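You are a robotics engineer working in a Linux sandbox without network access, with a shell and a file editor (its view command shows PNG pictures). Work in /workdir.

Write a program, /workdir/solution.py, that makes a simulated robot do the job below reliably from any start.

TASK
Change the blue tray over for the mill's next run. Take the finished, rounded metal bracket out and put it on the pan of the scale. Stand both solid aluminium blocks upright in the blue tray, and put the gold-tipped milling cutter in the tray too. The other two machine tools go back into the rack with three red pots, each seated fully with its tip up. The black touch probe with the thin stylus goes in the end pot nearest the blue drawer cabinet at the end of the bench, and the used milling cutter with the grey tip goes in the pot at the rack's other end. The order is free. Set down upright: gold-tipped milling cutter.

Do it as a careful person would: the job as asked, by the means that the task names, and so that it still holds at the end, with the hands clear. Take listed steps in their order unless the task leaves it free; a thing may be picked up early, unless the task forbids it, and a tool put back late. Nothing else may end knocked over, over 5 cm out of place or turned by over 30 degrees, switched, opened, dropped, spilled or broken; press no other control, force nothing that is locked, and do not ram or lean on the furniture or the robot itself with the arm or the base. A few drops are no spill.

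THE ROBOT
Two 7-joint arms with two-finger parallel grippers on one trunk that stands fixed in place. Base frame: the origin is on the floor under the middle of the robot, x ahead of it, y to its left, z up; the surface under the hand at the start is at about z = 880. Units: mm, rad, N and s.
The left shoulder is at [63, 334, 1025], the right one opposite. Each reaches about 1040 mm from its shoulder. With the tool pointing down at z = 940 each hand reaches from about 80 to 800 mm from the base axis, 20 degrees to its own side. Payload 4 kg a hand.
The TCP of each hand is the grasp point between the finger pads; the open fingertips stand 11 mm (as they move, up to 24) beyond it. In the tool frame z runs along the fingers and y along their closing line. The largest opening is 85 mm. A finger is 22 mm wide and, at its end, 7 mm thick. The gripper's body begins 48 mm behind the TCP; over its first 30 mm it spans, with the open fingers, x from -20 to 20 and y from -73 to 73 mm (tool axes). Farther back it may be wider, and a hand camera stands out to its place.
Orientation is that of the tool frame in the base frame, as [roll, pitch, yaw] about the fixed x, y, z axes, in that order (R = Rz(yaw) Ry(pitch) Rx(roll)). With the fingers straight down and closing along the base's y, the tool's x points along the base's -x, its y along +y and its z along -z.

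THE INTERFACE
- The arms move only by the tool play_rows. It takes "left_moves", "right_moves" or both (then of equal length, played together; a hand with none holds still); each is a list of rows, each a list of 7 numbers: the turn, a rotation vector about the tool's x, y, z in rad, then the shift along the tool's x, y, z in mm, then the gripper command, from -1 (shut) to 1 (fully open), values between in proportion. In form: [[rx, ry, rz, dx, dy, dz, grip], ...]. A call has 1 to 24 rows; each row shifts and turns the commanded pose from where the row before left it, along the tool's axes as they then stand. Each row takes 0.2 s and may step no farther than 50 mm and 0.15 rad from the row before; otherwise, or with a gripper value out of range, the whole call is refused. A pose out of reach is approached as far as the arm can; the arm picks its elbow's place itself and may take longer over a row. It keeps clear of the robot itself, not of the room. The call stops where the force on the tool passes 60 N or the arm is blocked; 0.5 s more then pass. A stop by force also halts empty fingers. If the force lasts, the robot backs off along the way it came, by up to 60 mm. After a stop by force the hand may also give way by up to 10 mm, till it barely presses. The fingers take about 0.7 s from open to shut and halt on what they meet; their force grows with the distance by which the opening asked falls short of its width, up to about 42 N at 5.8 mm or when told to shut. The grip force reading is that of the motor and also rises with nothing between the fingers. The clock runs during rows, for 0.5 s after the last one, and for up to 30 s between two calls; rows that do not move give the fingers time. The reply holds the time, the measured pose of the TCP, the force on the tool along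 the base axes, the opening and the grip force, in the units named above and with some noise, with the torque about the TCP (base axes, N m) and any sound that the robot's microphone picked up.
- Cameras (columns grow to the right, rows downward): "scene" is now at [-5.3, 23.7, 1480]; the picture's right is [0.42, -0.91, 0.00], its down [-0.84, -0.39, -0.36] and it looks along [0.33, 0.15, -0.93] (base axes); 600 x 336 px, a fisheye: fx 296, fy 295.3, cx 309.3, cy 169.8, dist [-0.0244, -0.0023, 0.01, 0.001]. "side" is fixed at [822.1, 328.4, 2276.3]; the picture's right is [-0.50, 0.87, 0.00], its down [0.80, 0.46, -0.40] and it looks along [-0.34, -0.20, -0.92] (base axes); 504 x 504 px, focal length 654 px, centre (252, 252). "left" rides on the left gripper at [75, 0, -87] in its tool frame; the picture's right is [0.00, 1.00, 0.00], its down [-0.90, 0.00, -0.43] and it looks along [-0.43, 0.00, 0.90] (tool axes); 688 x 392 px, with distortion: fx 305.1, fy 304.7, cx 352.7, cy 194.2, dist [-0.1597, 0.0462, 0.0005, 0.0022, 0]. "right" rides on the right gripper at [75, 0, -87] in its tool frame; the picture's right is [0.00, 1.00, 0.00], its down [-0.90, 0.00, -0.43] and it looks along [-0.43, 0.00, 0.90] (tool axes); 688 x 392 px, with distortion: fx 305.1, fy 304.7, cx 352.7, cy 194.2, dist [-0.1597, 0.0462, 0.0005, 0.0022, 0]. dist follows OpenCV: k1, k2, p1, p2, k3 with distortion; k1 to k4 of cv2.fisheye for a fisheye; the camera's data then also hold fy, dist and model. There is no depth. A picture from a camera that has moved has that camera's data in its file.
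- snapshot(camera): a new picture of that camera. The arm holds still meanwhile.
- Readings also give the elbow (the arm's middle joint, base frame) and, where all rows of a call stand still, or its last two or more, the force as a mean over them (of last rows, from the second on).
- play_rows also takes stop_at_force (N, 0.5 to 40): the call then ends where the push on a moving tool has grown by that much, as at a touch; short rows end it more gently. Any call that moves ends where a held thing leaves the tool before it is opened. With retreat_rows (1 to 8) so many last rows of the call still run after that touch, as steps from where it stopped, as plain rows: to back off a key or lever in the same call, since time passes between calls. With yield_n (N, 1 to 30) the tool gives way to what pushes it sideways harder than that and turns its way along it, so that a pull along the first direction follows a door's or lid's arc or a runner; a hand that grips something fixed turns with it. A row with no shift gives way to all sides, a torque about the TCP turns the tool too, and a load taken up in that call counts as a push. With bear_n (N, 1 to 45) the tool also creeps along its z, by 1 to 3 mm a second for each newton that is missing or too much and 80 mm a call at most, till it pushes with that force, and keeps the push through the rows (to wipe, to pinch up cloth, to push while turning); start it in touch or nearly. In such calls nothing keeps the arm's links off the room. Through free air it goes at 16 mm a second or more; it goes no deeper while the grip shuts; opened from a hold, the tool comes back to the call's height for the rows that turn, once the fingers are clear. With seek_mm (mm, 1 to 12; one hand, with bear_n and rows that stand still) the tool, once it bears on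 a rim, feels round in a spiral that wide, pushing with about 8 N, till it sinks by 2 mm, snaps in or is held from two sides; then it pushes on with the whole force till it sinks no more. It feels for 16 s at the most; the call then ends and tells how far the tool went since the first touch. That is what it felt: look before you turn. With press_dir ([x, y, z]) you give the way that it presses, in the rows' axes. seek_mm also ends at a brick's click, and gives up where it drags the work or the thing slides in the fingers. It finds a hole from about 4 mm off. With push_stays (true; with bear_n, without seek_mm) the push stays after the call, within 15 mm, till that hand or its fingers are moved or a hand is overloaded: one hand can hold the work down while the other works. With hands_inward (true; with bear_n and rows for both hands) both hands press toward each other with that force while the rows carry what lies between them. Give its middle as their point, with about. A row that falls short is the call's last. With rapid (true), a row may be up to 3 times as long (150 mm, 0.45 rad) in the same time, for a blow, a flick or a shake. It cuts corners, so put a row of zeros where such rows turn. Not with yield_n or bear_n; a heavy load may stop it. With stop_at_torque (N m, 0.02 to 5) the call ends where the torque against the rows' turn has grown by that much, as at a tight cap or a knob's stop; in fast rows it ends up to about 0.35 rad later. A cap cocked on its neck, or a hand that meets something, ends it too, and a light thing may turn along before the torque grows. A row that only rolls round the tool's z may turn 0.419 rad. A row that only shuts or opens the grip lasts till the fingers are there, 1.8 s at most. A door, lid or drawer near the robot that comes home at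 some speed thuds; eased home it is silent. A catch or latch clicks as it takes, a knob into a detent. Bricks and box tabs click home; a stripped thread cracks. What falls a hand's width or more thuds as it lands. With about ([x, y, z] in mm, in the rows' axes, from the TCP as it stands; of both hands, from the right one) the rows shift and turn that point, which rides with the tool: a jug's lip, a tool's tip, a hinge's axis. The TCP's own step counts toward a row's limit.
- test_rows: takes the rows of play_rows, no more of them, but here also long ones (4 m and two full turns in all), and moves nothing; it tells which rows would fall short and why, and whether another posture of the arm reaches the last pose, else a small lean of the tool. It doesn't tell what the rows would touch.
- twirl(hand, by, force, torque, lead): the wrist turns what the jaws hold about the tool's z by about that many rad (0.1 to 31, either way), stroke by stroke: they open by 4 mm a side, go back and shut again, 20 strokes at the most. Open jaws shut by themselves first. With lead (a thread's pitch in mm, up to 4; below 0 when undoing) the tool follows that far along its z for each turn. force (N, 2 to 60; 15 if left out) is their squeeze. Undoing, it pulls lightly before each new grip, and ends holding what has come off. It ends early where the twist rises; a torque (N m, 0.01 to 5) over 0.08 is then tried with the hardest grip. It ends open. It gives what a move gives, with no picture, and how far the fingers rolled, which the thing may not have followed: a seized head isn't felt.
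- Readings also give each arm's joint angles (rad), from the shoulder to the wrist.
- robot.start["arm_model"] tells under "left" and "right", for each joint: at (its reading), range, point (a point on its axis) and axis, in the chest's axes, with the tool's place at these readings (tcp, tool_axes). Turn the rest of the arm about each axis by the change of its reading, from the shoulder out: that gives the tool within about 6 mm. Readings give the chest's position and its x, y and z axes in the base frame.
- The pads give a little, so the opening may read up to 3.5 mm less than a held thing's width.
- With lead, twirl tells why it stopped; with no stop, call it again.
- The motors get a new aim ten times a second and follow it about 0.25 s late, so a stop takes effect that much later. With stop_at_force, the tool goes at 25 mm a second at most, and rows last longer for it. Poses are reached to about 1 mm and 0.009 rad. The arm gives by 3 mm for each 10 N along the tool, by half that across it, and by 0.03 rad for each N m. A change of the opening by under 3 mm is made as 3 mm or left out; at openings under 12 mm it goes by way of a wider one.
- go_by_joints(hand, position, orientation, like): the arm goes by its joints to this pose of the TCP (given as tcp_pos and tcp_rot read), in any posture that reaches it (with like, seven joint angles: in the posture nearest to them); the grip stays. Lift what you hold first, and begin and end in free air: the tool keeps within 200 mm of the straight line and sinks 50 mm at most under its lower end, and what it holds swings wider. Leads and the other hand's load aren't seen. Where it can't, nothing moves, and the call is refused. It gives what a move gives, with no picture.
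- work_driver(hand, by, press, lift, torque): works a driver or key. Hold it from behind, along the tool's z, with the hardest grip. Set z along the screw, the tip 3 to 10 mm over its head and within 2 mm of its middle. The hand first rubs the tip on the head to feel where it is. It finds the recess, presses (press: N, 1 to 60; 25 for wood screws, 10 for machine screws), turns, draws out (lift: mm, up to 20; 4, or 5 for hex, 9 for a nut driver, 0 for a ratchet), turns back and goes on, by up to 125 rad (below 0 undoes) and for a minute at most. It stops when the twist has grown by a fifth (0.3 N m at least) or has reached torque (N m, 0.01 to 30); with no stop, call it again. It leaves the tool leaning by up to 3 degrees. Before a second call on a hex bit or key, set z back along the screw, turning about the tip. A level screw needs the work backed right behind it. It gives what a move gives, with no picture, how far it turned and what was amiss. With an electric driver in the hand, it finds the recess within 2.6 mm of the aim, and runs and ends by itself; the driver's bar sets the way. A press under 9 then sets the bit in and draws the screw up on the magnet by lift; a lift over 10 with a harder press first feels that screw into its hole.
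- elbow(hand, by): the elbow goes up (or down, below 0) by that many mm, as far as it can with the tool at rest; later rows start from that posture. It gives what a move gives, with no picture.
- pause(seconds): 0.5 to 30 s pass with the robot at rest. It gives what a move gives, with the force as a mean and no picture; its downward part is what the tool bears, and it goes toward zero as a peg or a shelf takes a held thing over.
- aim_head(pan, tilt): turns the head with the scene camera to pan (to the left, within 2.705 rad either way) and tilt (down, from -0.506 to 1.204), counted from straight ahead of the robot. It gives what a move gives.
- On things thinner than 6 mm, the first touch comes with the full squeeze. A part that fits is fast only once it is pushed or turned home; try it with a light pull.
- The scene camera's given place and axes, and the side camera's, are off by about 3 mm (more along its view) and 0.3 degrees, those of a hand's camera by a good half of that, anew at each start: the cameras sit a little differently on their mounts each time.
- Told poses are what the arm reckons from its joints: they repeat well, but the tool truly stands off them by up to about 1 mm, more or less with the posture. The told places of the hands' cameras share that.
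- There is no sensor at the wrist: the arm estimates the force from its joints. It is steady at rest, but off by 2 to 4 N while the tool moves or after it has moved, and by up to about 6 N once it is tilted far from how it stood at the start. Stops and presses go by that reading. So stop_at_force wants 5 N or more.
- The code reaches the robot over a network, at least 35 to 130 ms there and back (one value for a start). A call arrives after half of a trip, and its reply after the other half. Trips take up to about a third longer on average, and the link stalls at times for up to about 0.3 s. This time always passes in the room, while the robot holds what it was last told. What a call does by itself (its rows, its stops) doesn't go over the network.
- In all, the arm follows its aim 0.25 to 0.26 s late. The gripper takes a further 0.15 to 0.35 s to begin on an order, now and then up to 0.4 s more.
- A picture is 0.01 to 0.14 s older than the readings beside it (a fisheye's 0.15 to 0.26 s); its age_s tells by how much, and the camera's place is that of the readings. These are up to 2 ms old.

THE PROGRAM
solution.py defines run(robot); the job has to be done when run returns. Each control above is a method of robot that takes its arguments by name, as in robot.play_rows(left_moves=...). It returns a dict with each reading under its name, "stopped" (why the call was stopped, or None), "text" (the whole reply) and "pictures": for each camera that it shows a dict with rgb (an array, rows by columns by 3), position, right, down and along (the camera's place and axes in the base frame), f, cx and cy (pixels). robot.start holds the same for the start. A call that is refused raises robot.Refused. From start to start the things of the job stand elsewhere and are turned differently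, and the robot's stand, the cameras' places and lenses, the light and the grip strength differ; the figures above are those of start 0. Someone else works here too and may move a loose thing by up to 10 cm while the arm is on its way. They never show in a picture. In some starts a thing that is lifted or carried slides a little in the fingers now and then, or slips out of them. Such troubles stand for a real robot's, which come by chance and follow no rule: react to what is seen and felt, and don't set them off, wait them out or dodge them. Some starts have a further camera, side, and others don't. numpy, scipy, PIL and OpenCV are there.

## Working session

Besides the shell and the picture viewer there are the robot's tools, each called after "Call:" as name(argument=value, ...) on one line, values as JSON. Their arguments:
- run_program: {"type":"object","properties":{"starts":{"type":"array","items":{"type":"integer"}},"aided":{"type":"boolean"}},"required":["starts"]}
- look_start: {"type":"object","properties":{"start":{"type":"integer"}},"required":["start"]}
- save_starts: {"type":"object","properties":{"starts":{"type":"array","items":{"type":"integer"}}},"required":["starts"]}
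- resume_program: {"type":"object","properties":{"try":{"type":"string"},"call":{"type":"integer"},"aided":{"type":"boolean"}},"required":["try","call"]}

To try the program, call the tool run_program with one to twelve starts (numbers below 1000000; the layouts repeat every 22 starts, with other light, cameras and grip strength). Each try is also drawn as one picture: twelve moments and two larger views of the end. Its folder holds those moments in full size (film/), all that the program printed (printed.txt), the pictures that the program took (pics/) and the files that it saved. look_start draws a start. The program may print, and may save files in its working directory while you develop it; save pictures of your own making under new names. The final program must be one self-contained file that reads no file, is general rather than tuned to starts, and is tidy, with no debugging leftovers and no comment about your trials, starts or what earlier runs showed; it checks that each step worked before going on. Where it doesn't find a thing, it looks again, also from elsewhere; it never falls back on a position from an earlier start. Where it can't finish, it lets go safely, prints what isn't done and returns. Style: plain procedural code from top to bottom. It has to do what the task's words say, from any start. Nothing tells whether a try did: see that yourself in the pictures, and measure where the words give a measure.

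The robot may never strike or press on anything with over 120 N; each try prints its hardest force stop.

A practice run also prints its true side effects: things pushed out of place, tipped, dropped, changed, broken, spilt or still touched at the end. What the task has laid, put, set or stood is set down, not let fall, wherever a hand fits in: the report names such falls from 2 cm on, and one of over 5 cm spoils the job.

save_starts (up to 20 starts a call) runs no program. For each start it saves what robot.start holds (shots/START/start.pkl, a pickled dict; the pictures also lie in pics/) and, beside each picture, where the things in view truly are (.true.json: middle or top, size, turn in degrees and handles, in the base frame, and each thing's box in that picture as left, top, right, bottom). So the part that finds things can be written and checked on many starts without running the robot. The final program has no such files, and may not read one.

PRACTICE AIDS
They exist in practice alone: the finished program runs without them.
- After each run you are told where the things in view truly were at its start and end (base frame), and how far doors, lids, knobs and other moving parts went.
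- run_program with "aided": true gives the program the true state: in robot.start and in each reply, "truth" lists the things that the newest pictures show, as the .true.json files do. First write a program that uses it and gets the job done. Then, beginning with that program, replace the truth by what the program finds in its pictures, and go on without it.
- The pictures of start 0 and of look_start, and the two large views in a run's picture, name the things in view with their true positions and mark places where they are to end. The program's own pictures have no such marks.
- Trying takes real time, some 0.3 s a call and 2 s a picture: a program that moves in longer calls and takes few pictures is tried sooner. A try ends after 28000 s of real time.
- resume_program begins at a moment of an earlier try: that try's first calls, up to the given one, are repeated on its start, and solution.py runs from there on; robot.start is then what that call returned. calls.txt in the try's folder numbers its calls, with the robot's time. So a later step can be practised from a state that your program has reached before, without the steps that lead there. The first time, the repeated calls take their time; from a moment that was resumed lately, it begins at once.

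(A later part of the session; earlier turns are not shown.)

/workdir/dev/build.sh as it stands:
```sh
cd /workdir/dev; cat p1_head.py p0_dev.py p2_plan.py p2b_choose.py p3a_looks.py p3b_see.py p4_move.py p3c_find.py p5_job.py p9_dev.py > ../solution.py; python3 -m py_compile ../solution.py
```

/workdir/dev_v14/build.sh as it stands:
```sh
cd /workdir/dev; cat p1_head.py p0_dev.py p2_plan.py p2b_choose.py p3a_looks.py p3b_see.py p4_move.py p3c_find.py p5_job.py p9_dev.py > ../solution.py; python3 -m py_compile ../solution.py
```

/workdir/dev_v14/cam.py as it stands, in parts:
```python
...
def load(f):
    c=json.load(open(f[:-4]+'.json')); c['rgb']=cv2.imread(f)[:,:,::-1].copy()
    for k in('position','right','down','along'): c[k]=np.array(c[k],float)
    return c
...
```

```bash
cd /workdir/dev; cat p3a_looks.py p3b_see.py
```

```text
# ---------------------------------------------------------------- what the things look like

EDGE, GREY, BLUE, RED, GOLD, DARK, STEEL_BLUE = 0, 2, 3, 4, 5, 6, 7


def marks(points, look, weight, tangents=UP, normals=0.0):
    """Marks on a thing, a row each: point, edge direction, normal if it shows only as an outline, look, weight."""
    rows = np.zeros((len(points), 11))
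    rows[:, :3], rows[:, 3:6], rows[:, 6:9], rows[:, 9], rows[:, 10] = points, tangents, normals, look, weight
    rows[:, 10] /= len(points)
    return rows


def lines(corners, weight, count=6):
    """Edges that join the corners."""
    corners, shares = np.array(corners, float), (np.arange(count)[:, None] + 0.5) / count
    sides = np.diff(corners, axis=0)
    points = corners[:-1, None] + shares * sides[:, None]
    return marks(points.reshape(-1, 3), EDGE, weight, np.repeat(sides, count, 0))


def frame(hx, hy, z, weight, count=6, x=0.0):
    return lines([(x + u * hx, v * hy, z) for u, v in ((1, 1), (-1, 1), (-1, -1), (1, -1), (1, 1))], weight, count)


def sheet(xs, ys, zs, look, weight):
    return marks(grid(xs, ys, zs), look, weight)


def spokes(count):
    return turn_z(np.arange(count) * 2 * np.pi / count)[..., 0]


def ring(radius, z, look, weight, count=24, x=0.0):
    return marks(radius * spokes(count) + [x, 0, z], look, weight, np.cross(UP, spokes(count)))


def flank(radius, low, top, weight):
    """The outline of an upright cylinder."""
    normals, heights = np.tile(spokes(24), (4, 1)), np.repeat(np.linspace(low, top, 4), 24)
    return marks(radius * normals + np.outer(heights, UP), EDGE, 12 * weight, UP, normals)


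def curve(middle, out, weight):
    """An edge that bends round the middle, through the points that lie so far out from it."""
    return marks(middle + out, EDGE, weight, np.cross(np.cross(out[0], out[1]), out))


HOLDER_LOOKS = [ring(20, 95, EDGE, 1.5, 32), ring(31.5, 53, EDGE, 2, 32), ring(31.5, 32, EDGE, 0.3),
                flank(21, 66, 90, 0.3), ring(26.5, 57, GREY, 0.9, 12)]
CUTTER_LOOKS = HOLDER_LOOKS + [ring(6.5, 142, EDGE, 0.6, 16), flank(7, 102, 136, 1.3), ring(14, 95, GREY, 0.7, 12),
                               ring(14, 95, DARK, -0.4, 12)]
LOOKS = {kind: np.vstack(parts) for kind, parts in {
    "gold": CUTTER_LOOKS + [sheet([0], [0], (106, 118, 130, 141), GOLD, 1.2), sheet([0], [0], (106, 141), DARK, -0.5)],
    "used": CUTTER_LOOKS + [sheet([0], [0], (104, 112, 126, 141), GOLD, -1), sheet([0], [0], (106, 120), DARK, 0.5)],
    "probe": HOLDER_LOOKS + [ring(16, 120, EDGE, 1.5), flank(16, 99, 116, 1.5), ring(16, 96, EDGE, 0.5),
                             ring(16, 107, DARK, 1.2, 8), ring(10, 120, DARK, 0.3, 8), ring(26, 118, DARK, -0.3, 12),
                             ring(3, 153, EDGE, 0.4, 8)],
    "block": [frame(64.5, 34.5, 100, 4.8, 8), frame(65, 35, 0, 1.3),
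              *(lines([(x, y, 0), (x, y, 100)], 0.3, 4) for x in (-65, 65) for y in (-35, 35)),
              sheet((-55, -20, 20, 55), (-26, 0, 26), [100], GREY, 1.6),
              sheet((-40, 0, 40), (-46, 46), [100], GREY, -0.5), sheet((-76, 76), (-20, 20), [100], GREY, -0.6)],
    "bracket": [frame(63.5, 33.5, 22, 2.6, 8),
                *(curve((x, 0, 22), 30 * spokes(24)[2:11, [2, 0, 1]], 0.6) for x in (-60, 60)),
                *(curve((41, y, 78), 7 * spokes(10)[:, [0, 2, 1]], 0.7) for y in (-8, 8)),
                *(lines([(-40.5, y, 52), (27, y, 89)], 0.7, 8) for y in (-8, 8)),
                *(lines([(27, y, 89), (34, y, 96), (48, y, 96), (59, y, 84)], 0.2, 2) for y in (-8, 8)),
                lines([(-40.5, -8, 52), (-40.5, 8, 52)], 0.2, 3), lines([(27, -8, 89), (27, 8, 89)], 0.5, 3),
                sheet((-50, -20, 10, 40), (-13, 13), [49], GREY, 2),
                marks([(-25, 0, 60), (-5, 0, 71), (15, 0, 82), (41, 0, 97)], GREY, 0.7)],
    "tray": [frame(154.5, 104.5, 60, 2.4, 10), frame(147, 96.5, 60, 1.8, 10), frame(144, 93, 6, 1.2),
             sheet((-150.5, 150.5), (-80, -27, 27, 80), [60], BLUE, 1),
             sheet((-130, -65, 0, 65, 130), (-100.5, 100.5), [60], BLUE, 1.5),
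             sheet((-175, 175), (-80, 0, 80), [0], BLUE, -0.6), sheet((-110, 0, 110), (-125, 125), [0], BLUE, -1.5)],
    "rack": [frame(189.5, 49.5, 10, 2.4, 8),
             *(ring(radius, z, look, weight, x=x) for x in (-POT_PITCH, 0, POT_PITCH) for radius, z, look, weight
               in ((36.5, 45, EDGE, 0.5), (24.5, 45, EDGE, 0.8), (30.5, 45, RED, 0.9), (36.5, 28, RED, 0.3)))],
    "scale": [frame(113, 154, 104.5, 6, 10), frame(18, 88, 419, 1, x=-140),
              lines([(-160, 88, 412), (-160, 88, 318), (-160, -88, 318), (-160, -88, 412)], 0.8),
              sheet((-95, 0, 95), (-135, -45, 45, 135), [105], GREY, 1.5),
              sheet([-160], (-65, 0, 65), (335, 395), GREY, 0.6), sheet((-80, 0, 80), [-200], [0], GREY, -0.3)],
}.items()}

# A held tool is seen along its axis from close by: its body and its tip show as plain circles.
CUTTER_BODY = np.vstack([ring(20, 95, EDGE, 3, 48), ring(31.5, 53, EDGE, 1, 48), ring(17, 95, DARK, -0.5),
                         ring(23, 95, DARK, 0.2)])
CUTTER_TIP = np.vstack([ring(6, 142, EDGE, 1, 48), ring(6.8, 142, EDGE, 0.5, 48)])
PROBE_BODY = np.vstack([ring(16, 120, EDGE, 3, 48), ring(20, 95, EDGE, 2, 48), ring(31.5, 53, EDGE, 1, 48),
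                        ring(14.5, 120, DARK, 0.5)])
PROBE_TIP = np.vstack([ring(3, 153, EDGE, 1, 32), ring(2, 153, RED, 1, 12)])
BODY_LOOKS = {"gold": CUTTER_BODY, "used": CUTTER_BODY, "probe": PROBE_BODY}
TIP_LOOKS = {"gold": CUTTER_TIP, "used": CUTTER_TIP, "probe": PROBE_TIP}

# A fallen tool is seen from its side.
HOLDER_SIDE = [ring(22.5, 0, EDGE, 1.2), flank(22.5, 3, 20, 1.2), ring(31.5, 31.5, EDGE, 1), flank(31.5, 34, 52, 1),
               ring(31.5, 40.5, EDGE, 1.5), ring(31.5, 43, DARK, 1.5), ring(31.5, 45.3, EDGE, 1.5),
               ring(31.5, 54.5, EDGE, 1.2), flank(21, 65, 77, 1), flank(20, 81, 93, 1), ring(20, 95.4, EDGE, 1.5),
               ring(23, 16, GREY, 1, 12), ring(21, 78, GREY, 0.8, 12)]
CUTTER_SIDE = HOLDER_SIDE + [flank(6.5, 101, 138, 1.3), ring(6.5, 142, EDGE, 0.3, 12)]
FALLEN_LOOKS = {kind: np.vstack(parts) for kind, parts in {
    "gold": CUTTER_SIDE + [sheet([0], [0], (106, 116, 126, 136), GOLD, 1)],
    "used": CUTTER_SIDE + [sheet([0], [0], (106, 116, 126, 136), GOLD, -0.5),
                           sheet([0], [0], (106, 116, 126, 136), DARK, 0.5)],
    "probe": HOLDER_SIDE + [flank(16, 99, 117, 1), ring(16, 120, EDGE, 0.8), ring(16, 108, DARK, 2, 12),
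                            flank(1.8, 126, 148, 0.4)],
}.items()}


# ---------------------------------------------------------------- fitting things to a picture

def soft(values, edge, width):
    return np.clip((values - edge) / width, -1, 1)


def colour_cast(view, colours):
    """How far the wood of the bench top differs from its usual hue in a picture's logarithmic colours."""
    column, row = project(view, grid(range(260, 940, 20), range(-900, 900, 20), [BENCH]))
    inside = (column > 0) & (column < colours.shape[1] - 1) & (row > 0) & (row < colours.shape[0] - 1)
    hues = colours[row[inside].astype(int), column[inside].astype(int)]
    hues = hues - hues[:, 1:2] - WOOD
    hues = hues[(np.abs(hues) < 0.16).all(1)]
    return np.median(hues, 0) if len(hues) > 40 else np.zeros(3)


def make_view(picture):
    """The camera's data with maps of the picture: two for the direction of edges, then one for each colour."""
    axes = np.array([picture["right"], picture["down"], picture["along"]], float).T
    view = dict(picture, axes=axes, close=picture.get("model") != "fisheye", maps={}, looks=LOOKS)
    smooth = cv2.GaussianBlur(picture["rgb"].astype(np.float32), (0, 0), 0.7)
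    across, down = (cv2.Sobel(np.log(smooth + 40), -1, dx, 1 - dx) / 8 for dx in (1, 0))
    xx, yy, xy = (across ** 2).sum(2), (down ** 2).sum(2), (across * down).sum(2)
    strength = cv2.dilate(xx + yy, np.ones((5, 5))) + 0.03 ** 2
    colours = np.log(smooth + 8)
    red, green, blue = np.moveaxis(colours - colour_cast(view, colours), 2, 0)
    view["maps"][0] = np.dstack([
        (xx - yy) / strength, 2 * xy / strength, soft(-np.abs(red - blue), -0.24, 0.08), soft(blue - red, 0.35, 0.1),
        soft(red - green, 0.55, 0.1), soft(green - blue, 0.32, 0.2), soft(-smooth.max(2), -70, 20),
        np.minimum(np.minimum(soft(blue - red, 0.55, 0.1), soft(green - red, 0.28, 0.05)), soft(blue, 3.95, 0.1)),
    ]).astype(np.float32)
    return view


def blurred_maps(view, pixels):
    """The maps blurred by about so many pixels, with the edges kept at their strength."""
    level = int(np.clip(np.round(np.log2(pixels) + 1), 0, 4))
    if level not in view["maps"]:
        sigma = 2.0 ** (level - 1)
        view["maps"][level] = cv2.GaussianBlur(view["maps"][0], (0, 0), sigma)
        view["maps"][level][..., :2] *= np.hypot(1, sigma)
    return view["maps"][level]


def project(view, points):
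    """Columns and rows of the points in the picture; far outside it for those that the lens does not take in."""
    x, y, z = np.moveaxis((points - view["position"]) @ view["axes"], -1, 0).astype(np.float32)
    ahead = np.maximum(z, 1)
    x, y, k = x / ahead, y / ahead, view["dist"]
    square = x * x + y * y + 1e-12
    if not view["close"]:
        angle = np.arctan(np.sqrt(square))
        scale = np.polyval(np.float32([*k[3::-1], 1]), angle * angle) * angle / np.sqrt(square)
        x, y = x * scale, y * scale
    else:
        scale = np.where(square < 3.5, np.polyval(np.float32([k[4], k[1], k[0], 1]), np.minimum(square, 3.5)), 10)
        x, y = (x * scale + 2 * k[2] * x * y + k[3] * (square + 2 * x * x),
                y * scale + 2 * k[3] * x * y + k[2] * (square + 2 * y * y))
    return np.where(z > 1, view["f"] * x + view["cx"], -100), view["fy"] * y + view["cy"]


def hidden(points, eye, solids):
    """Whether the line from each point to the eye passes through one of the solids."""
    x, y, yaw, hx, hy, corner, low, top = solids.T
    turns, half = turn_z(yaw), np.c_[hx, hy, (top - low) / 2][:, None] - 0.8
    start = (points - np.c_[x, y, (low + top) / 2][:, None]) @ turns
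    way = (eye - points) @ turns + 1e-9
    near, far = (-half - start) / way, (half - start) / way
    enter, leave = np.maximum(np.minimum(near, far).max(2), 0), np.minimum(np.maximum(near, far).min(2), 1)
    nearest = np.clip(-(start * way)[..., :2].sum(2) / (way ** 2)[..., :2].sum(2), enter, leave)
    off_axis = np.linalg.norm((start + nearest[..., None] * way)[..., :2], axis=2)
    return ((enter < leave) & ((corner < hx)[:, None] | (off_axis < half[..., 0]))).any(0)


def expected_marks(view, kind, pose, blockers):
    """The marks that show at that pose, their weights for each map, and their share of all that face the camera."""
    rows, axes = view["looks"][kind], axes_of(pose)
    eye = (view["position"] - pose[:3]) @ axes
    sight = eye - rows[:, :3]
    rows = rows[np.abs((sight * rows[:, 6:9]).sum(1)) < np.sin(np.pi / 24) * np.linalg.norm(sight[:, :2], axis=1)]
    on_axis = ~rows[:, :2].any(1)
    rows = rows[on_axis | ~hidden(rows[:, :3], eye, solids_of([make_thing(kind, 0, 0, 0)]))]
    points, facing = rows[:, :3] @ axes.T + pose[:3], np.abs(rows[:, 10]).sum()
    column, row = project(view, points)
    ahead = project(view, points + rows[:, 3:6] @ axes.T / np.linalg.norm(rows[:, 3:6], axis=1, keepdims=True))
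    double = 2 * np.arctan2(ahead[0] - column, row - ahead[1])
    weights = np.eye(8)[rows[:, 9].astype(int)]
    weights[:, :2] = weights[:, :1] * np.c_[np.cos(double), np.sin(double)]
    height, width = view["rgb"].shape[:2]
    shows = (column > 2) & (column < width - 3) & (row > 2) & (row < height - 3)
    shows &= ~hidden(points, view["position"], blockers)
    seen = np.abs(rows[shows, 10]).sum()
    return rows[shows, :3], (weights * rows[:, 10:])[shows] / (0.75 * seen + 0.25 * facing), seen / facing


def agreement(view, kind, poses, blockers, coarseness):
    """How well the picture shows the thing at each of the poses, which lie near each other, and the share in view."""
    middle = poses.mean(0)
    points, weights, share = expected_marks(view, kind, middle, blockers)
    if not len(points):
        return np.full(len(poses), -1.0), 0.0
    column, row = project(view, points @ axes_of(poses).transpose(0, 2, 1) + poses[:, None, :3])
    far = np.linalg.norm(points.mean(0) + middle[:3] - view["position"])
    maps = blurred_maps(view, 0.5 * coarseness * view["f"] / far + 0.01)
    values = cv2.remap(maps, column.astype(np.float32), row.astype(np.float32), cv2.INTER_LINEAR)
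    return values.reshape(len(poses), -1) @ weights.ravel().astype(np.float32), share


def nudged(pose, moves):
    """The pose changed by each of the moves; they turn and tilt the thing about a point near its middle."""
    poses = pose + moves
    poses[:, :3] += (axes_of(pose) - axes_of(poses)) @ [0, 0, PIVOT]
    return poses


def refine(view, kind, pose, steps, blockers, coarseness):
    """Improve the pose by ever smaller multiples of the steps. Gives the thing, with its score and share in view."""
    moves = grid(*[(0, -1, 1)] * len(steps)) @ steps
    for size in (0.7, 0.5, 0.5, 0.3, 0.3, 0.2, 0.12, 0.12, 0.06, 0.03):
        poses = nudged(pose, size * moves)
        pose = poses[np.argmax(agreement(view, kind, poses, blockers, size * coarseness)[0])]
    score, share = agreement(view, kind, pose[None], blockers, 0)
    return dict(make_thing(kind, *pose), score=score[0], share=share, close=view["close"])


def best_fit(view, kind, groups, steps, blockers, coarseness, tries):
    """Refine the best poses of the most promising groups, and give the best of them."""
    scores = [agreement(view, kind, poses, blockers, coarseness)[0] for poses in groups]
    order = np.argsort([-score.max() for score in scores])[:tries]
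    fits = [refine(view, kind, groups[i][scores[i].argmax()], steps, blockers, coarseness) for i in order]
    return max(fits, key=lambda fit: fit["score"], default=dict(make_thing(kind, 0, 0, 0), score=-1.0, share=0.0))


def blockers_of(view, name):
    """Everything but that thing which may hide a part of it."""
    solids = [solids_of([thing for other, thing in world.items() if other != name])]
    for hand in HANDS:
        place, tool = pose_of(hand)
        balls = np.vstack([HAND_BALLS, finger_balls(now[hand + "_gripper_width"])])
        links, radii = link_balls(frames(arms[hand], posture_of(hand)[None])[0])
        balls = np.vstack([np.c_[balls[:, :3] @ tool.T + place, balls[:, 3]], np.c_[links[0], radii]])
        balls = balls[np.linalg.norm(balls[:, :3] - view["position"], axis=1) > balls[:, 3] + 25]
        solids.append([(x, y, 0, r, r, r, z - 0.8 * r, z + 0.8 * r) for x, y, z, r in balls])
    return np.vstack(solids)


def kind_of(name):
    return "block" if name in BLOCKS else name


def rested(view, fit):
    """The fit moved along the line of sight till it rests on its support, where that lies within its likely error."""
    points = skin(fit)
    lowest, sight = points[points[:, 2].argmin()], points.mean(0) - view["position"]
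    share = (support_at(lowest[None, :2])[0] - lowest[2]) / sight[2]
    pose = fit["pose"] + np.r_[share * sight, 0, 0, 0] * (abs(share) < 0.05)
    return dict(fit, pose=pose, xy=pose[:2], z=pose[2])


def search(view, name, middle, reach, yaw, turn, tilts=(0.0,), avoid=()):
    """The best fit of the thing within reach of the middle, turned by up to turn from yaw, with one of the tilts."""
    kind, fallen = kind_of(name), any(tilts)
    step = SEARCH_STEP[kind] * (0.7 if view["close"] else 1) * (1.3 if fallen else 1)
    size = PIVOT if fallen else np.hypot(*BULK[kind][0][2:4])
    count = 0 if kind in TOOLS and not fallen else np.ceil(turn * size / step / 1.6)
    yaws = yaw + np.arange(-count, count + 1) * turn / max(count, 1)
    across, along = np.ceil(np.broadcast_to(reach, 2) / step)
    cells = np.mgrid[-across:across + 1, -along:along + 1].reshape(2, -1).T
    taken = [world[other]["xy"] for other in ORDER if other in world and other != name and name in ORDER]
    for xy, radius in [*product(taken, [55]), *product(avoid, [25])]:
        cells = cells[np.linalg.norm(middle + step * cells - xy, axis=1) > radius]
    spots = middle + step * cells
    floors = support_at(spots) if name in ORDER else np.full(len(spots), BENCH)
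    tiles = (cells + 6) // 12 @ [1, 100] + 1e4 * floors
    patches = [np.c_[spots, floors, np.zeros((len(spots), 3))][tiles == tile] for tile in np.unique(tiles)]
    stances = nudged(np.zeros(6), grid([0], [0], [0], yaws, tilts, [0]))
    stances[:, 2] -= [skin(make_thing(kind, *stance))[:, 2].min() for stance in stances]
    groups = [patch + stance for patch in patches for stance in stances]
    free = [0, 1, 2, 3, 4] if fallen else [0, 1] if kind in TOOLS else [0, 1, 3]
    steps, blockers = step * np.diag([1, 1, 1, 1 / size, 1.5 / size, 0])[free], blockers_of(view, name)
    if fallen and groups:
        return rested(view, best_fit(dict(view, looks=FALLEN_LOOKS), kind, groups, steps, blockers, 0.6 * step, 20))
    return best_fit(view, kind, groups, steps, blockers, step, 8)


def search_round(view, name, reach, turn):
    known = world[name]
    tilts = [0.0] if stands(known) else known["pose"][4] + np.array([-0.1, 0, 0.1])
    return search(view, name, middle_of(known), reach, known["yaw"], turn, tilts)


def changed_places(before, view, things):
    """Places on the bench where the view differs most from an earlier one, other than behind the things."""
    old, new = (np.log(picture["rgb"].astype(np.float32) + 30) for picture in (before, view))
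    change = np.abs(cv2.GaussianBlur(new - old - np.median(new - old, (0, 1)), (0, 0), 1.5)).max(2)
    spots = grid(range(130, 1100, 10), range(-850, 850, 10), [BENCH + 28])
    column, row = (part[None].astype(np.float32) for part in project(view, spots))
    changed = cv2.remap(change, column, row, cv2.INTER_LINEAR)[0] > 0.15
    spots = spots[changed]
    spots, places = spots[~hidden(spots, view["position"], solids_of(things) + [0, 0, 0, 6, 6, 6, 0, 6]), :2], []
    while len(spots) > 4 and len(places) < 3:
        near = np.linalg.norm(spots[:, None] - spots, axis=2) < 70
        densest = near[near.sum(1).argmax()]
        places.append(spots[densest].mean(0))
        spots = spots[np.linalg.norm(spots - places[-1], axis=1) > 90]
    return places


def believed(fit, allowance=0.0):
    return fit["score"] > (SURE[fit["kind"]] if stands(fit) else SURE_FALLEN) - allowance
```

```bash
cd /workdir/dev; cat p4_move.py p3c_find.py p5_job.py p9_dev.py
```

```text
# ---------------------------------------------------------------- moving

def command(control, **arguments):
    now.update(control(**arguments))
    return now["stopped"]


def pose_of(hand):
    return np.array(now[hand + "_tcp_pos"], float), Rotation.from_euler("xyz", now[hand + "_tcp_rot"]).as_matrix()


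def posture_of(hand):
    return np.array(now[hand + "_joint angles"], float)


def glide(robot, hand, place, tool=None, step=30.0, **stops):
    """Go straight to the pose, easing in and out. Gives the reason if the move was stopped."""
    start, axes = pose_of(hand)
    shift = place - start
    turn = np.zeros(3) if tool is None else Rotation.from_matrix(axes.T @ tool).as_rotvec()
    length = max(np.linalg.norm(shift) / step, np.linalg.norm(turn) / 0.12, 1.0)
    calls = int(np.ceil(length / 20))
    count = int(np.ceil(length / calls)) + (0 if stops or length < 1.5 else 2)
    weights = np.minimum(np.minimum(np.arange(1, count + 1), np.arange(count, 0, -1)), 1 if stops else 3)
    weights = weights / weights.sum() / calls
    for _ in range(calls):
        rows = []
        for weight in weights:
            rows.append([*(weight * turn).tolist(), *(weight * shift @ axes).tolist(), grip_order[hand]])
            axes = axes @ Rotation.from_rotvec(weight * turn).as_matrix()
        if command(robot.play_rows, **{hand + "_moves": rows}, **stops):
            return now["stopped"]
    return None


def set_opening(robot, hand, opening):
    order = float(np.clip(opening / 42.5 - 1, -1, 1))
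    if order != grip_order[hand]:
        grip_order[hand] = order
        command(robot.play_rows, **{hand + "_moves": [[0, 0, 0, 0, 0, 0, order]] * 3})


def go_by_joints(robot, hand, end, solids):
    """Take the empty hand to the posture on a clear path, in pieces short enough to stay near a straight line."""
    arm = arms[hand]
    path = plan_joint_path(arm, posture_of(hand), end, solids)
    if path is None:
        return False
    for a, b in zip(path, path[1:]):
        pieces = int(np.ceil(np.abs(b - a)[:6].max() / 0.7))
        postures = np.linspace(a, b, max(pieces, 1) + 1)[1:]
        for posture, place, tool in zip(postures, *frames(arm, postures)[2:]):
            try:
                if command(robot.go_by_joints, hand=hand, position=place.tolist(), like=posture.tolist(),
                           orientation=Rotation.from_matrix(tool).as_euler("xyz").tolist()):
                    return False
            except robot.Refused as refusal:
                print("A move was refused:", refusal)
                return False
    return True


def rest_posture(hand):
    side = 1 if hand == "left" else -1
    return postures_for(arms[hand], np.array([[110.0, side * 600, 1230]]), hand_axes(side * 1.4)[None], (0,))[1][0]


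def park(robot):
    """Take each hand to its side of the robot, out of the head camera's view of the bench."""
    for hand in HANDS:
        if np.abs(posture_of(hand) - rest_posture(hand)).max() > 0.1:
            go_by_joints(robot, hand, rest_posture(hand), obstacles(hand))


# ---------------------------------------------------------------- finding things

def look(robot, camera):
    command(robot.snapshot, camera=camera)
    record(camera)  # DEV
    return make_view(now["pictures"][camera])


def discover(view, name):
    """Search the whole bench for the thing, and enter it in the world if it is there."""
    (middle, reach), yaw, turn = WORKSPACE, 0.0, 0.6 if name == "scale" else np.pi / 2
    if name in ORDER and {"scale", "tray", "rack"} <= set(world):
        hosts = np.array([world[host]["xy"] for host in ("scale", "tray", "rack")])
        low, high = hosts.min(0) - [80, 330], hosts.max(0) + [380, 180]
        middle, reach = (low + high) / 2, (high - low) / 2
    if name == "bracket":
        if name in world or "tray" not in world:
            return False
        middle, reach, turn = world["tray"]["xy"], STRAY, np.pi
    if name == "rack":
        if "cabinet" not in landmarks:
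            return False
        yaw = np.arctan2(*(middle - landmarks["cabinet"])[::-1])
    fit = search(view, name, middle, reach, yaw, turn, avoid=[] if view["close"] else ruled_out[name])
    note('discover', name, fit)  # DEV
    if believed(fit):
        world[name] = fit
    return believed(fit)


def relocate(view, name, reach=STRAY):
    """Bring the entry of a known thing up to date. False if the picture does not bear it out."""
    if name not in world:
        return False
    known = world[name]
    if not stands(known) and not view["close"]:
        return True
    near = far = search_round(view, name, 10, 0.06)
    if reach and (view["close"] or not believed(near, -0.08)):
        far = search_round(view, name, reach, np.pi if name == "bracket" and not view["close"] else 0.8)
    note('near', name, near); far is near or note('far', name, far)  # DEV
    if believed(far) and far["score"] > near["score"] + (0.03 if view["close"] else 0.12):
        world[name] = far
    elif not believed(near, 0.07 if reach else 0.12):
        return not view["close"] and known["close"] and near["share"] < 0.35
    elif view["close"] or np.linalg.norm(near["xy"] - known["xy"]) > (25 if name == "bracket" else 14):
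        world[name] = near
    return True


def look_closely(robot, hand, name, reach=STRAY):
    """Measure the thing with a hand's camera, and the tray too if that shows well."""
    view = look(robot, hand)
    if "tray" in world and name != "tray":
        tray = search_round(view, "tray", 10, 0.06)
        if believed(tray) and tray["share"] > 0.6:
            note('also', 'tray', tray)  # DEV
            world["tray"] = tray
    found = relocate(view, name, reach)
    world[name] = dict(world[name], doubted=not found)
    return found


def look_at_load(robot, hand, name):
    """Measure by a held tool's body how it has slid in the fingers, and then by its tip how it has tilted."""
    view, (ahead, aside, _) = look(robot, hand), turn_z(world[name]["yaw"]).T
    blockers, neck = blockers_of(view, name), BODY_LOOKS[name][0, 2]
    shifts = np.c_[[1.5 * ahead, 1.5 * aside, 2 * UP], np.zeros((3, 3))]
    groups = [world[name]["pose"] + grid(range(-7, 5), range(-2, 3), (z, z + 1)) @ shifts for z in range(-12, 3, 2)]
    body = best_fit(dict(view, looks=BODY_LOOKS), name, groups, shifts, blockers, 1.5, 3)
    note('load', name, body)  # DEV
    if body["score"] > 0.3:
        leans = np.array([[*-neck * ahead, 0, 1, 0], [*neck * aside, 0, 0, 1]])
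        poses = body["pose"] + 0.008 * grid(range(-20, 21), range(-4, 5)) @ leans
        tip = best_fit(dict(view, looks=TIP_LOOKS), name, [poses], 0.008 * leans, blockers, 0.4, 1)
        note('tip', name, tip)  # DEV
        tilt = tip["pose"][4] - body["pose"][4] if tip["score"] > 0.3 else 0.0
        world[name] = make_thing(name, *(body["pose"] + tilt * leans[0]))


def hover_over(robot, xy):
    """Take a hand to where its camera looks down on that place. Gives the hand, or None if neither gets there."""
    for hand in HANDS if xy[1] > 0 else HANDS[::-1]:
        arm, solids = arms[hand], obstacles(hand)
        heading = np.arctan2(*(xy - arm["shoulder"][:2])[::-1])
        tools = np.array([hand_axes(heading + turn, lean) for lean in (0.44, 0.1, 0.8, 1.1) for turn in (0, -0.8, 0.8)])
        numbers, postures = postures_for(arm, np.r_[xy, BENCH + 60] - tools @ FOCUS, tools, (0, -0.4, 0.4))
        if len(postures):
            room = np.minimum(clearance(arm, postures, solids), 1000 * (1 - strain(arm, postures, 0.0)))
            pick = np.argmax(np.minimum(room, 45) - numbers - 3 * np.abs(postures[:, [2, 4]]).sum(1))
            if room[pick] > 20 and go_by_joints(robot, hand, postures[pick], solids):
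                return hand
    return None


def find_scale(robot):
    """Find the one tall thing near the arms before they move."""
    fits = []
    for pan in (0.6, -0.6, 0.9, 0.2):
        command(robot.aim_head, pan=pan, tilt=0.9)
        fits.append(search(look(robot, "scene"), "scale", *WORKSPACE, 0.0, 0.6))
        note('first', 'scale', fits[-1])  # DEV
        if believed(fits[-1]):
            break
    world["scale"] = max(fits, key=lambda fit: fit["score"])


def find_cabinet(robot):
    """Turn each parked hand outward and look for the cabinet's blue beyond the bench's ends."""
    spots = np.mgrid[-200:1400:15, 1200:2400:15, BENCH:BENCH + 1].reshape(3, -1).T
    for bend in (1.25, 0.95, 1.5):
        sightings = []
        for hand, side in zip(HANDS, (1, -1)):
            if go_by_joints(robot, hand, rest_posture(hand) - bend * np.eye(7)[5], obstacles(hand)):
                view, beyond = look(robot, hand), spots * [1, side, 1]
                column, row = (part[None].astype(np.float32) for part in project(view, beyond))
                blue = cv2.remap(view["maps"][0], column, row, cv2.INTER_NEAREST)[0, :, STEEL_BLUE]
                sightings.append(beyond[blue > 0, :2])
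        sightings.sort(key=len)
        log('cabinet', [(len(s), s.mean(0) if len(s) else 0) for s in sightings])  # DEV
        if sightings and len(sightings[-1]) > 100 + 2 * sum(map(len, sightings[:-1])):
            landmarks["cabinet"] = sightings[-1].mean(0)
            return


def needs_closer_look(name):
    """Whether the entry is in doubt, or rests on the head's camera though it is faint, counts as done or is the tray."""
    thing = world[name]
    if thing.get("doubted") or thing["close"] or name in FIXTURES:
        return thing.get("doubted")
    return name == "tray" or is_home(name) or not believed(thing, -0.04)


def find_fallen(robot, name, places):
    """Look down on each of the places for a tool that lies or leans there."""
    for xy in places:
        hand = name not in world and hover_over(robot, xy)
        if hand:
            fit = search(look(robot, hand), name, xy, 70, 0.0, np.pi, FALLEN_TILTS)
            note('!! fallen', name, fit)  # DEV
            if believed(fit) and fit["share"] > 0.5:
                world[name] = fit
            park(robot)


def find_missing(robot):
    """Go over the bench with the hands' cameras for things that are not in the world."""
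    for xy in LOOKOUTS:
        missing = [name for name in NAMES if name not in world and name not in given_up]
        missing and log('   !! missing', missing)  # DEV
        hand = missing and hover_over(robot, xy)
        if hand:
            view = look(robot, hand)
            for name in missing:
                discover(view, name)
            park(robot)
    given_up.update(set(NAMES) - set(world))


def survey(robot, earlier_view=None, earlier_world=()):
    """Bring the world up to date with the head's camera, and with a hand's for whatever that leaves in doubt."""
    park(robot)
    view = look(robot, "scene")
    for name in NAMES:
        if not (relocate(view, name) or discover(view, name)) and name in world and name not in FIXTURES:
            world[name] = dict(world[name], doubted=True)
    for name in [name for name in NAMES if name in world and needs_closer_look(name)]:
        log('   closer look', name)  # DEV
        hand = hover_over(robot, middle_of(world[name]))
        if hand and not look_closely(robot, hand, name):
            ruled_out[name].append(world.pop(name)["xy"])
        park(robot)
    for name in TOOLS:
        if name in earlier_world and name not in world:
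            find_fallen(robot, name, changed_places(earlier_view, view, [*earlier_world.values(), *world.values()]))
    find_missing(robot)
    return view, dict(world)


def margin_of_move(hand, place, tool, solids, thing):
    start, axes = pose_of(hand)
    turn = Rotation.from_matrix(tool @ axes.T).as_rotvec()
    return sweep(arms[hand], posture_of(hand)[None], start[None], axes[None], place - start, turn, 6, solids,
                 opening_for(thing), solids_of([thing]))[1][0]


def move_load(robot, hand, name, pose, **how):
    """Bring the held thing to the pose, and keep its entry in the world up to date. True if it got there."""
    place, tool = pose_of(hand)
    offset, axes = (world[name]["pose"][:3] - place) @ tool, tool.T @ axes_of(world[name]["pose"])
    tool = axes_of(pose) @ axes.T
    stopped = glide(robot, hand, pose[:3] - tool @ offset, tool, **how)
    place, tool = pose_of(hand)
    world[name] = make_thing(world[name]["kind"], *(place + tool @ offset),
                             *Rotation.from_matrix(tool @ axes).as_euler("ZYX"))
    st(hand, 'move')  # DEV
    holds(hand, name) or log('   !! lost', name, world[name]['pose'])  # DEV
    return not stopped and holds(hand, name)


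def holds(hand, name):
    return abs(now[hand + "_gripper_width"] - WIDTH[world[name]["kind"]]) < 6


# ---------------------------------------------------------------- the steps of a transfer

def shift_between(before, after):
    return np.linalg.norm(skin(before) - skin(after), axis=1).max()


def reach_for(robot, plan):
    """Bring the open fingers round the thing, looking before and after the last stretch."""
    name, hand, planned = plan["name"], plan["hand"], world[plan["name"]]
    if not go_by_joints(robot, hand, plan["start"], obstacles(hand)):
        return False
    for _ in range(3):
        if not look_closely(robot, hand, name) or shift_between(planned, world[name]) > 25:
            return False
        aimed = world[name]
        place, tool = (part[plan["grip"]] for part in grips_on(aimed)[:2])
        if glide(robot, hand, place - STANDOFF * tool[:, 2], tool):
            return False
        if margin_of_move(hand, place, tool, obstacles(hand, name), aimed) < 0:
            return False
        set_opening(robot, hand, opening_for(aimed))
        touched = glide(robot, hand, place, tool, step=5, stop_at_force=10) or glide(robot, hand, place, tool)
        st(hand, 'down')  # DEV
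        if not touched and look_closely(robot, hand, name, reach=0) and shift_between(aimed, world[name]) < (5 if stands(aimed) else 9):
            return True
        glide(robot, hand, place - STANDOFF * tool[:, 2], tool, step=15)
    return False


def plan_carry(hand, name, goals):
    place, tool = pose_of(hand)
    carry = goals and best_carry(arms[hand], posture_of(hand)[None], place[None], tool[None], np.zeros(1),
                                 world[name], goals, obstacles(hand, name), least=0)
    return carry["route"] if carry else None


def carry(robot, hand, name, route):
    """Lift the thing and take it along the route till it hangs upright over the goal."""
    lifted, corner, over, _ = waypoints(world[name], route[None])[0]
    return all(move_load(robot, hand, name, pose, step=step) for pose, step in ((lifted, 15), (corner, 30), (over, 30)))


def lower_by_touch(robot, hand, name, foot, yaw):
    """Lower the thing till something bears it. Gives how far its foot then is above the goal."""
    for _ in range(3):
        before = world[name]["z"]
        move_load(robot, hand, name, np.r_[foot - 25 * UP, yaw, 0, 0], step=2.5, stop_at_force=7)
        if world[name]["z"] < foot[2] + 3 or before - world[name]["z"] < 2 or not holds(hand, name):
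            break
    return world[name]["z"] - foot[2]


def feel_for_pot(robot, hand, name):
    """Let the tool, which bears on the rim of its pot, find the hole."""
    place, tool = pose_of(hand)
    command(robot.play_rows, **{hand + "_moves": [[0, 0, 0, 0, 0, 0, grip_order[hand]]] * 3},
            bear_n=10, seek_mm=6, press_dir=(-UP @ tool).tolist())
    st(hand, 'seek')  # DEV
    pose = world[name]["pose"]
    world[name] = make_thing(world[name]["kind"], *(pose[:3] + pose_of(hand)[0] - place), *pose[3:])


def set_down(robot, hand, name, foot):
    """Stand the thing, which hangs over its goal, there. Where it meets something too soon it is lifted again."""
    if name in TOOLS:
        across = pose_of(hand)[1][:, 1]
        world[name] = make_thing(name, *world[name]["pose"][:3], np.arctan2(across[0], -across[1]))
    yaw, hanging, into_pot = world[name]["yaw"], world[name]["z"], foot[2] == POT_FLOOR
    near = np.r_[foot[:2], min(hanging, (POT_RIM if into_pot else foot[2]) + 20), yaw, 0, 0]
    for attempt in range(3):
        if name in TOOLS and pose_of(hand)[1][2, 0] > -0.1:
            look_at_load(robot, hand, name)
        for _ in range(2):
            move_load(robot, hand, name, near, step=15)
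        if not holds(hand, name):
            return False
        short = lower_by_touch(robot, hand, name, foot, yaw)
        if short > 20 and into_pot and attempt and holds(hand, name):
            feel_for_pot(robot, hand, name)
            short = lower_by_touch(robot, hand, name, np.r_[world[name]["xy"], foot[2]], yaw)
        if short < (10 if into_pot else 40) or not holds(hand, name):
            return holds(hand, name)
        move_load(robot, hand, name, np.r_[world[name]["xy"], hanging, yaw, 0, 0], step=10)
    return False


def deliver(robot, hand, name, route):
    """Carry the thing along the route and stand it at the end, following the tray if that has been moved."""
    for _ in range(3):
        if route is None or not carry(robot, hand, name, route):
            return False
        foot = route[[2, 3, 5]]
        if foot[2] == TRAY_FLOOR:
            before = world["tray"]
            relocate(look(robot, "scene"), "tray")
            if world["tray"] is not before:
                log('   !! tray moved')  # DEV
                route = plan_carry(hand, name, home_goals(name))
                continue
        return set_down(robot, hand, name, foot)
    return False


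def let_go(robot, hand, name):
    """Open the fingers and draw the hand back along them."""
    set_opening(robot, hand, WIDTH[world[name]["kind"]] + RELEASE)
    st(hand, 'open')  # DEV
    place, tool = pose_of(hand)
    glide(robot, hand, place - STANDOFF * tool[:, 2], step=20)
    set_opening(robot, hand, 85)


def transfer(robot, plan):
    """Move one thing as planned. What cannot be delivered is stood on the open bench."""
    name, hand, route = plan["name"], plan["hand"], plan["route"]
    host = HOMES[kind_of(name)][0]
    before = world[host]
    if route[5] == POT_FLOOR:
        if not (go_by_joints(robot, hand, plan["end"], obstacles(hand)) and look_closely(robot, hand, host)):
            return
    if not reach_for(robot, plan):
        return
    if route[5] != BENCH:
        route[2:4] = spot_on(world[host], *local_to(before, route[2:4]))
    set_opening(robot, hand, 0)
    st(hand, 'shut')  # DEV
    goal = {"xy": route[2:4], "z": route[5], "yaw": world[name]["yaw"] + route[6], "period": 2 * np.pi, "cost": 0}
    start, route = world[name], plan_carry(hand, name, [goal])
    if route is not None and holds(hand, name) and not deliver(robot, hand, name, route) and holds(hand, name):
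        back = dict(goal, xy=start["xy"], z=start["z"], yaw=start["yaw"], cost=30)
        if not deliver(robot, hand, name, plan_carry(hand, name, bench_goals(name) + [back])):
            lower_by_touch(robot, hand, name, np.r_[world[name]["xy"], BENCH], world[name]["yaw"])
    let_go(robot, hand, name)
    world[name] = stood(world[name])
    look_closely(robot, hand, name)


def next_transfer():
    """The gold cutter stands in the way of the hand in the tray, so it goes there after the other things."""
    left = [name for name in ORDER if name in world and not is_home(name)]
    first = [name for name in left if name != "gold" or not {"bracket", *BLOCKS} & set(left)]
    return choose_transfer(first) or choose_transfer([name for name in left if name not in first])


def run(robot):
    now.update(robot.start)
    arms.update({hand: make_arm(robot.start, hand) for hand in HANDS})
    find_scale(robot)
    park(robot)
    find_cabinet(robot)
    command(robot.aim_head, pan=0.1, tilt=0.9)
    park(robot)
    discover(look(robot, "scene"), "scale")
    seen = survey(robot)
    for _ in range(MOST_TRANSFERS):
        plan = next_transfer()
        if not plan:
            break
        log('==', plan['name'], plan['hand'], 'lean', GRIPS[world[plan['name']]['kind']][plan['grip'] // (12 if plan['name'] in TOOLS else 2)][0] if stands(world[plan['name']]) else (FALLEN_GRIPS[plan['grip'] // 5][0], plan['grip'] % 5), plan['route'], 'merit %.0f' % plan['merit'])  # DEV
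        name, before = plan["name"], world[plan["name"]]
        transfer(robot, plan)
        seen = survey(robot, *seen)
        if name in world and np.linalg.norm(world[name]["xy"] - before["xy"]) < 20:
            setbacks[plan["hand"]].append(frames(arms[plan["hand"]], plan["start"][None])[2][0])
    left = [name for name in ORDER if not is_home(name)]
    print("Not done: " + ", ".join(left) if left else "The tray is changed over.")


job = run
def run(robot):
    t0 = time.time()
    try: job(robot)
    finally:
        print('sim %.0f s, real %.0f s, %d pictures' % (now['time'], time.time() - t0, len(DATA)), ' '.join(l.split()[2][:2] + l.split()[3 + (l.split()[3] == 'block')][0] for l in LOG if ' == ' in l))
        pickle.dump(DATA, open('data.pkl', 'wb')); open('log.txt', 'w').write('\n'.join(LOG))
```

```bash
cd /workdir/dev; cat p8_drop.py; cat /tmp/f8.py /tmp/ed.py /tmp/dd.py /tmp/stats.py /tmp/l3.py; ls /workdir /workdir/runs | head -60
```

```text
def run(robot):
    now.update(robot.start)
    arms.update({hand: make_arm(robot.start, hand) for hand in HANDS})
    find_scale(robot); park(robot); landmarks['cabinet'] = np.array([500., -1500])
    command(robot.aim_head, pan=0.1, tilt=0.9)
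    discover(look(robot, "scene"), "scale")
    survey(robot)
    rng = np.random.default_rng(int(world['tray']['xy'].sum() * 100))
    def drop_carry(robot, hand, name, route):
        lifted, corner, over, _ = waypoints(world[name], route[None])[0]
        move_load(robot, hand, name, lifted, step=15)
        s = rng.uniform(0.1, 2)
        if s > 1: move_load(robot, hand, name, corner)
        p = lifted + s * (corner - lifted) if s < 1 else corner + (s - 1) * (over - corner)
        a = lifted if s < 1 else corner
        d = (p - a)[:3]; d = d / np.linalg.norm(d)
        p[4] = -0.1; p[:3] -= 60 * d
        move_load(robot, hand, name, p)
        grip_order[hand] = 0.2
        command(robot.play_rows, **{hand + '_moves': [[0, 0, 0, *(25 * d @ pose_of(hand)[1]).tolist(), 0.2]] * 4})
        log('   !! dropped', name, p[:3], now.get('sound'))
        return False
    globals()['carry'] = drop_carry
    for name in ('used', 'probe', 'gold'):
        if name == 'gold': world.pop('bracket'); plan = best_transfer(name, world[name], [{"xy": spot_on(world['tray'], 0, 0), "z": BENCH + 110, "yaw": 0, "cost": 0, "period": np.pi / 6}])
        else: plan = best_homing(name)
        if not plan: continue
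        if plan['route'][5] == POT_FLOOR: plan['route'][5] += 0.01
        transfer(robot, plan)
        park(robot)
        look(robot, 'scene')
        for t in now['truth']:
            if t['name'].startswith({'used': 'used', 'probe': 'touch', 'gold': 'gold'}[name]):
                log('   !! true', name, t.get('centre'), t.get('tilt'), t.get('yaw'), t.get('foot_top_z'))
                world[name] = make_thing(name, *t['centre'][:2], BENCH)
                hand = hover_over(robot, np.array(t['centre'][:2]))
                if hand: look(robot, hand); park(robot)
import sys; sys.path.insert(0,'/tmp')
from f1 import *
import time
TP=pickle.load(open('/tmp/TP.pkl','rb'))
L=[x for x in fallen() if x[0]['cam']=='scene' and x[2]['tilt']>40][int(sys.argv[1])::2]
for d,n,t in L:
    first=[e for e in data('/workdir/runs/'+d['run']) if e['tag'].startswith('look_closely')][1]
    world.clear(); world.update(first['world']); now.update(d['now'])
    for m in BLOCKS: pass
    world['bracket']=make_thing('bracket',*world['scale']['xy'],PAN,1.57)
    world[n]=make_thing(n,*TP[d['run'],n]); t0=time.time()
    p=best_transfer(n,world[n],bench_goals(n))
    print(d['run'][9:],n,t['tilt'],world[n]['pose'][[0,1,3]],p and (p['hand'],FALLEN_GRIPS[p['grip']//5][0],p['grip']%5,round(p['merit'])),'%.0fs'%(time.time()-t0),flush=True)
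import os; os.chdir('/workdir/dev')
def sub(f,a,b):
    s=open(f).read(); assert s.count(a)==1,(f,a,s.count(a)); open(f,'w').write(s.replace(a,b))
def cut(f,a,b,new):
    s=open(f).read(); i=s.index(a); j=s.index(b,i) if b else len(s); open(f,'w').write(s[:i]+new+s[j:])
import pickle,sys,cv2,numpy as np,glob
sys.path.insert(0,'/tmp'); sys.path.insert(0,'/workdir/dev')
from mont import mont
def data(run):
    D=pickle.load(open(run+'/data.pkl','rb'))
    for d in D: d['run']=run.split('/')[-1]
    return D
def rgb(d): return cv2.imdecode(d['pic']['png'],1)
def bgr(d): return rgb(d)[:,:,::-1].copy()
exec(''.join(open(f'/workdir/dev/{f}.py').read() for f in('p1_head','p0_dev','p2_plan','p2b_choose','p3a_looks','p3b_see','p4_move','p3c_find')))
def pic(d):
    c=dict(d['pic']); c['rgb']=rgb(d)
    for k in('position','right','down','along'): c[k]=np.array(c[k],float)
    return c
def tworld(d):
    world.clear(); world.update(d['world']); return true_world(d['truth'])
def alldata(pat='runs/01[12]_*'):
    return [d for r in sorted(glob.glob('/workdir/'+pat)) for d in data(r)]
_st=pickle.load(open('/workdir/shots/0/start.pkl','rb'))
for h in HANDS: arms[h]=make_arm(_st,h)
def setup(d):
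    """world = truth (with remembered things), now = readings; gives the view"""
    W=tworld(d); world.update(W); now.update(d['now']); return make_view(pic(d)),W
def overlay(view,name,t,im=None,k=2):
    if im is None: im=cv2.resize(view['rgb'][:,:,::-1],None,fx=k,fy=k,interpolation=cv2.INTER_CUBIC)
    P,w,sh=expected_marks(view,t['kind'],t['pose'],blockers_of(view,name))
    c,r=project(view,P@axes_of(t['pose']).T+t['pose'][:3])
    for a,b,x in zip(c,r,w): cv2.circle(im,(int((a+.5)*k),int((b+.5)*k)),1,(0,255,0) if x[:2].any() else (255,0,255) if x.sum()>0 else (0,255,255),-1)
    return im
import sys,glob,re,numpy as np
np.set_printoptions(precision=2,suppress=True,linewidth=200)
R={}
for f in sorted(g for p in sys.argv[1:] for g in glob.glob(f'/workdir/runs/{p}/log.txt')):
    cam=None; tag=''; k=0
    for l in open(f):
        m=re.search(r' pic (\d+) (\w+) (.*)',l)
        if m: cam='head' if m[2]=='scene' else 'hand'; k=m[1]; continue
        m=re.search(r' (near|discover|load|also) ([a-z ]+) score (\S+) share (\S+) \[(.*?)\]( err \[(.*?)\])?',l)
        if m:
            e=np.array(m[7].split(),float) if m[7] else np.zeros(3)
            R.setdefault((cam,m[2].split()[-1],m[1]=='load'),[]).append((float(m[3]),float(m[4]),np.hypot(*e[:2]),f.split('start')[1][:-8]+'#'+k))
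for key in sorted(R):
    v=np.array([r[:3] for r in R[key]]); low=sorted(R[key])[:4]
    print(key,len(v),'score',np.percentile(v[:,0],[5,50]),'err',np.percentile(v[:,2],[50,100]),[(r[0],r[3]) for r in low])
import sys; sys.path.insert(0,'/tmp')
from dd import *
ims=[]
for a in sys.argv[1:]:
    r,i=a.split('#'); d=data(sorted(glob.glob(f'/workdir/runs/*_start{r}'))[-1])[int(i)]
    im=bgr(d); im=cv2.resize(im,(800,456),interpolation=cv2.INTER_CUBIC); cv2.putText(im,a+' '+d['tag'],(5,20),0,.6,(0,255,255),2); ims.append(im)
if len(ims)%2: ims.append(ims[0]*0)
cv2.imwrite('/tmp/v/a.png',np.vstack([np.hstack(ims[i:i+2]) for i in range(0,len(ims),2)]))
/workdir:
__pycache__
dev
dev_v14
pics
runs
shots
solution.py
start0

/workdir/runs:
002_start1
004_start0
005_start3
006_start1
007_start1
008_start1
009_start1
010_start1
011_start1
011_start14
011_start4
012_start110
012_start112
012_start113
012_start115
012_start116
012_start117
012_start118
012_start119
012_start120
012_start123
012_start126
012_start131
013_start134
013_start146
013_start158
014_start200
014_start201
014_start202
014_start203
014_start204
014_start205
014_start206
014_start207
014_start208
014_start209
014_start210
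014_start211
015_start220
015_start221
015_start222
015_start223
015_start225
015_start226
015_start227
015_start228
```

```bash
cd /workdir; sh dev/build.sh; cat /tmp/f1.py; python3 - <<'E'
import pickle,numpy as np
np.set_printoptions(precision=2,suppress=True,linewidth=200)
for k,v in pickle.load(open('/tmp/TP.pkl','rb')).items(): print(k,np.array(v))
E
```

```text
import sys; sys.path.insert(0,'/tmp')
from dd import *
TN={'used':'used','probe':'touch','gold':'gold'}
def fallen(pat='runs/015_*'):
    for d in alldata(pat):
        if not d['tag'].startswith('run '): continue
        n=d['tag'][4:]
        t=[t for t in d['truth'] if t['name'].startswith(TN[n])]
        if t and t[0].get('tilt',0)>10: yield d,n,t[0]
if __name__=='__main__':
    ims={}
    for d,n,t in fallen():
        v=make_view(pic(d)); c,r=project(v,np.array(t['centre'])); k=1.6 if v['close'] else 3
        im=cv2.resize(v['rgb'][:,:,::-1],None,fx=k,fy=k,interpolation=cv2.INTER_CUBIC); c=int(c*k); r=int(r*k)
        im=cv2.copyMakeBorder(im,200,200,200,200,0)[r+100:r+300,c+100:c+300].copy()
        cv2.putText(im,d['run'][9:]+' %s %d'%(n,t['tilt']),(3,14),0,.45,(0,255,255),1); ims.setdefault((d['run'],n),[]).append(im)
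    ims=[im for v in ims.values() for im in (v+[v[0]*0])[:2]]
    while len(ims)%8: ims.append(ims[0]*0)
    cv2.imwrite('/tmp/v/a.png',np.vstack([np.hstack(ims[i:i+8]) for i in range(0,len(ims),8)]))
    print(t)
('015_start220', 'used') [675.29 -66.56 923.38   2.61   1.83   0.  ]
('015_start220', 'probe') [870.95 329.03 923.55   4.69   1.8    0.  ]
('015_start220', 'gold') [ 303.37 -233.7   925.57    4.97    1.85    0.  ]
('015_start221', 'used') [531.95  -8.98 898.58   1.58   0.82   0.  ]
('015_start221', 'probe') [454.32   4.09 899.98   3.12   0.91   0.  ]
('015_start221', 'gold') [376.95 -63.72 901.5    0.11   1.05   0.  ]
('015_start222', 'used') [ 749.42 -161.43  925.57    5.56    1.85    0.  ]
('015_start222', 'gold') [ 389.71 -242.96  925.57    5.28    1.85    0.  ]
('015_start223', 'probe') [ 340.4  -150.59  912.      1.53    1.57    0.  ]
('015_start223', 'gold') [ 334.95 -364.53  925.57    0.84    1.85    0.  ]
('015_start225', 'used') [352.92 -69.81 909.05   2.81   1.5    0.  ]
('015_start225', 'probe') [703.32 160.74 923.55   0.36   1.8    0.  ]
('015_start225', 'gold') [504.12 -80.65 927.38   1.62   1.83   0.  ]
('015_start226', 'used') [534.75  -0.62 929.57   2.92   1.85   0.  ]
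('015_start226', 'probe') [ 460.16 -194.57  904.2     5.87    1.27    0.  ]
('015_start226', 'gold') [ 353.54 -116.6   909.05    3.44    1.5     0.  ]
('015_start227', 'probe') [654.61 257.54 923.55   0.11   1.8    0.  ]
('015_start227', 'gold') [287.6  -44.43 908.28   4.64   0.35   0.  ]
('015_start228', 'used') [ 351.54 -182.74  909.05    2.82    1.5     0.  ]
('015_start228', 'gold') [ 235.81 -208.46  915.14    0.92    0.59    0.  ]
```

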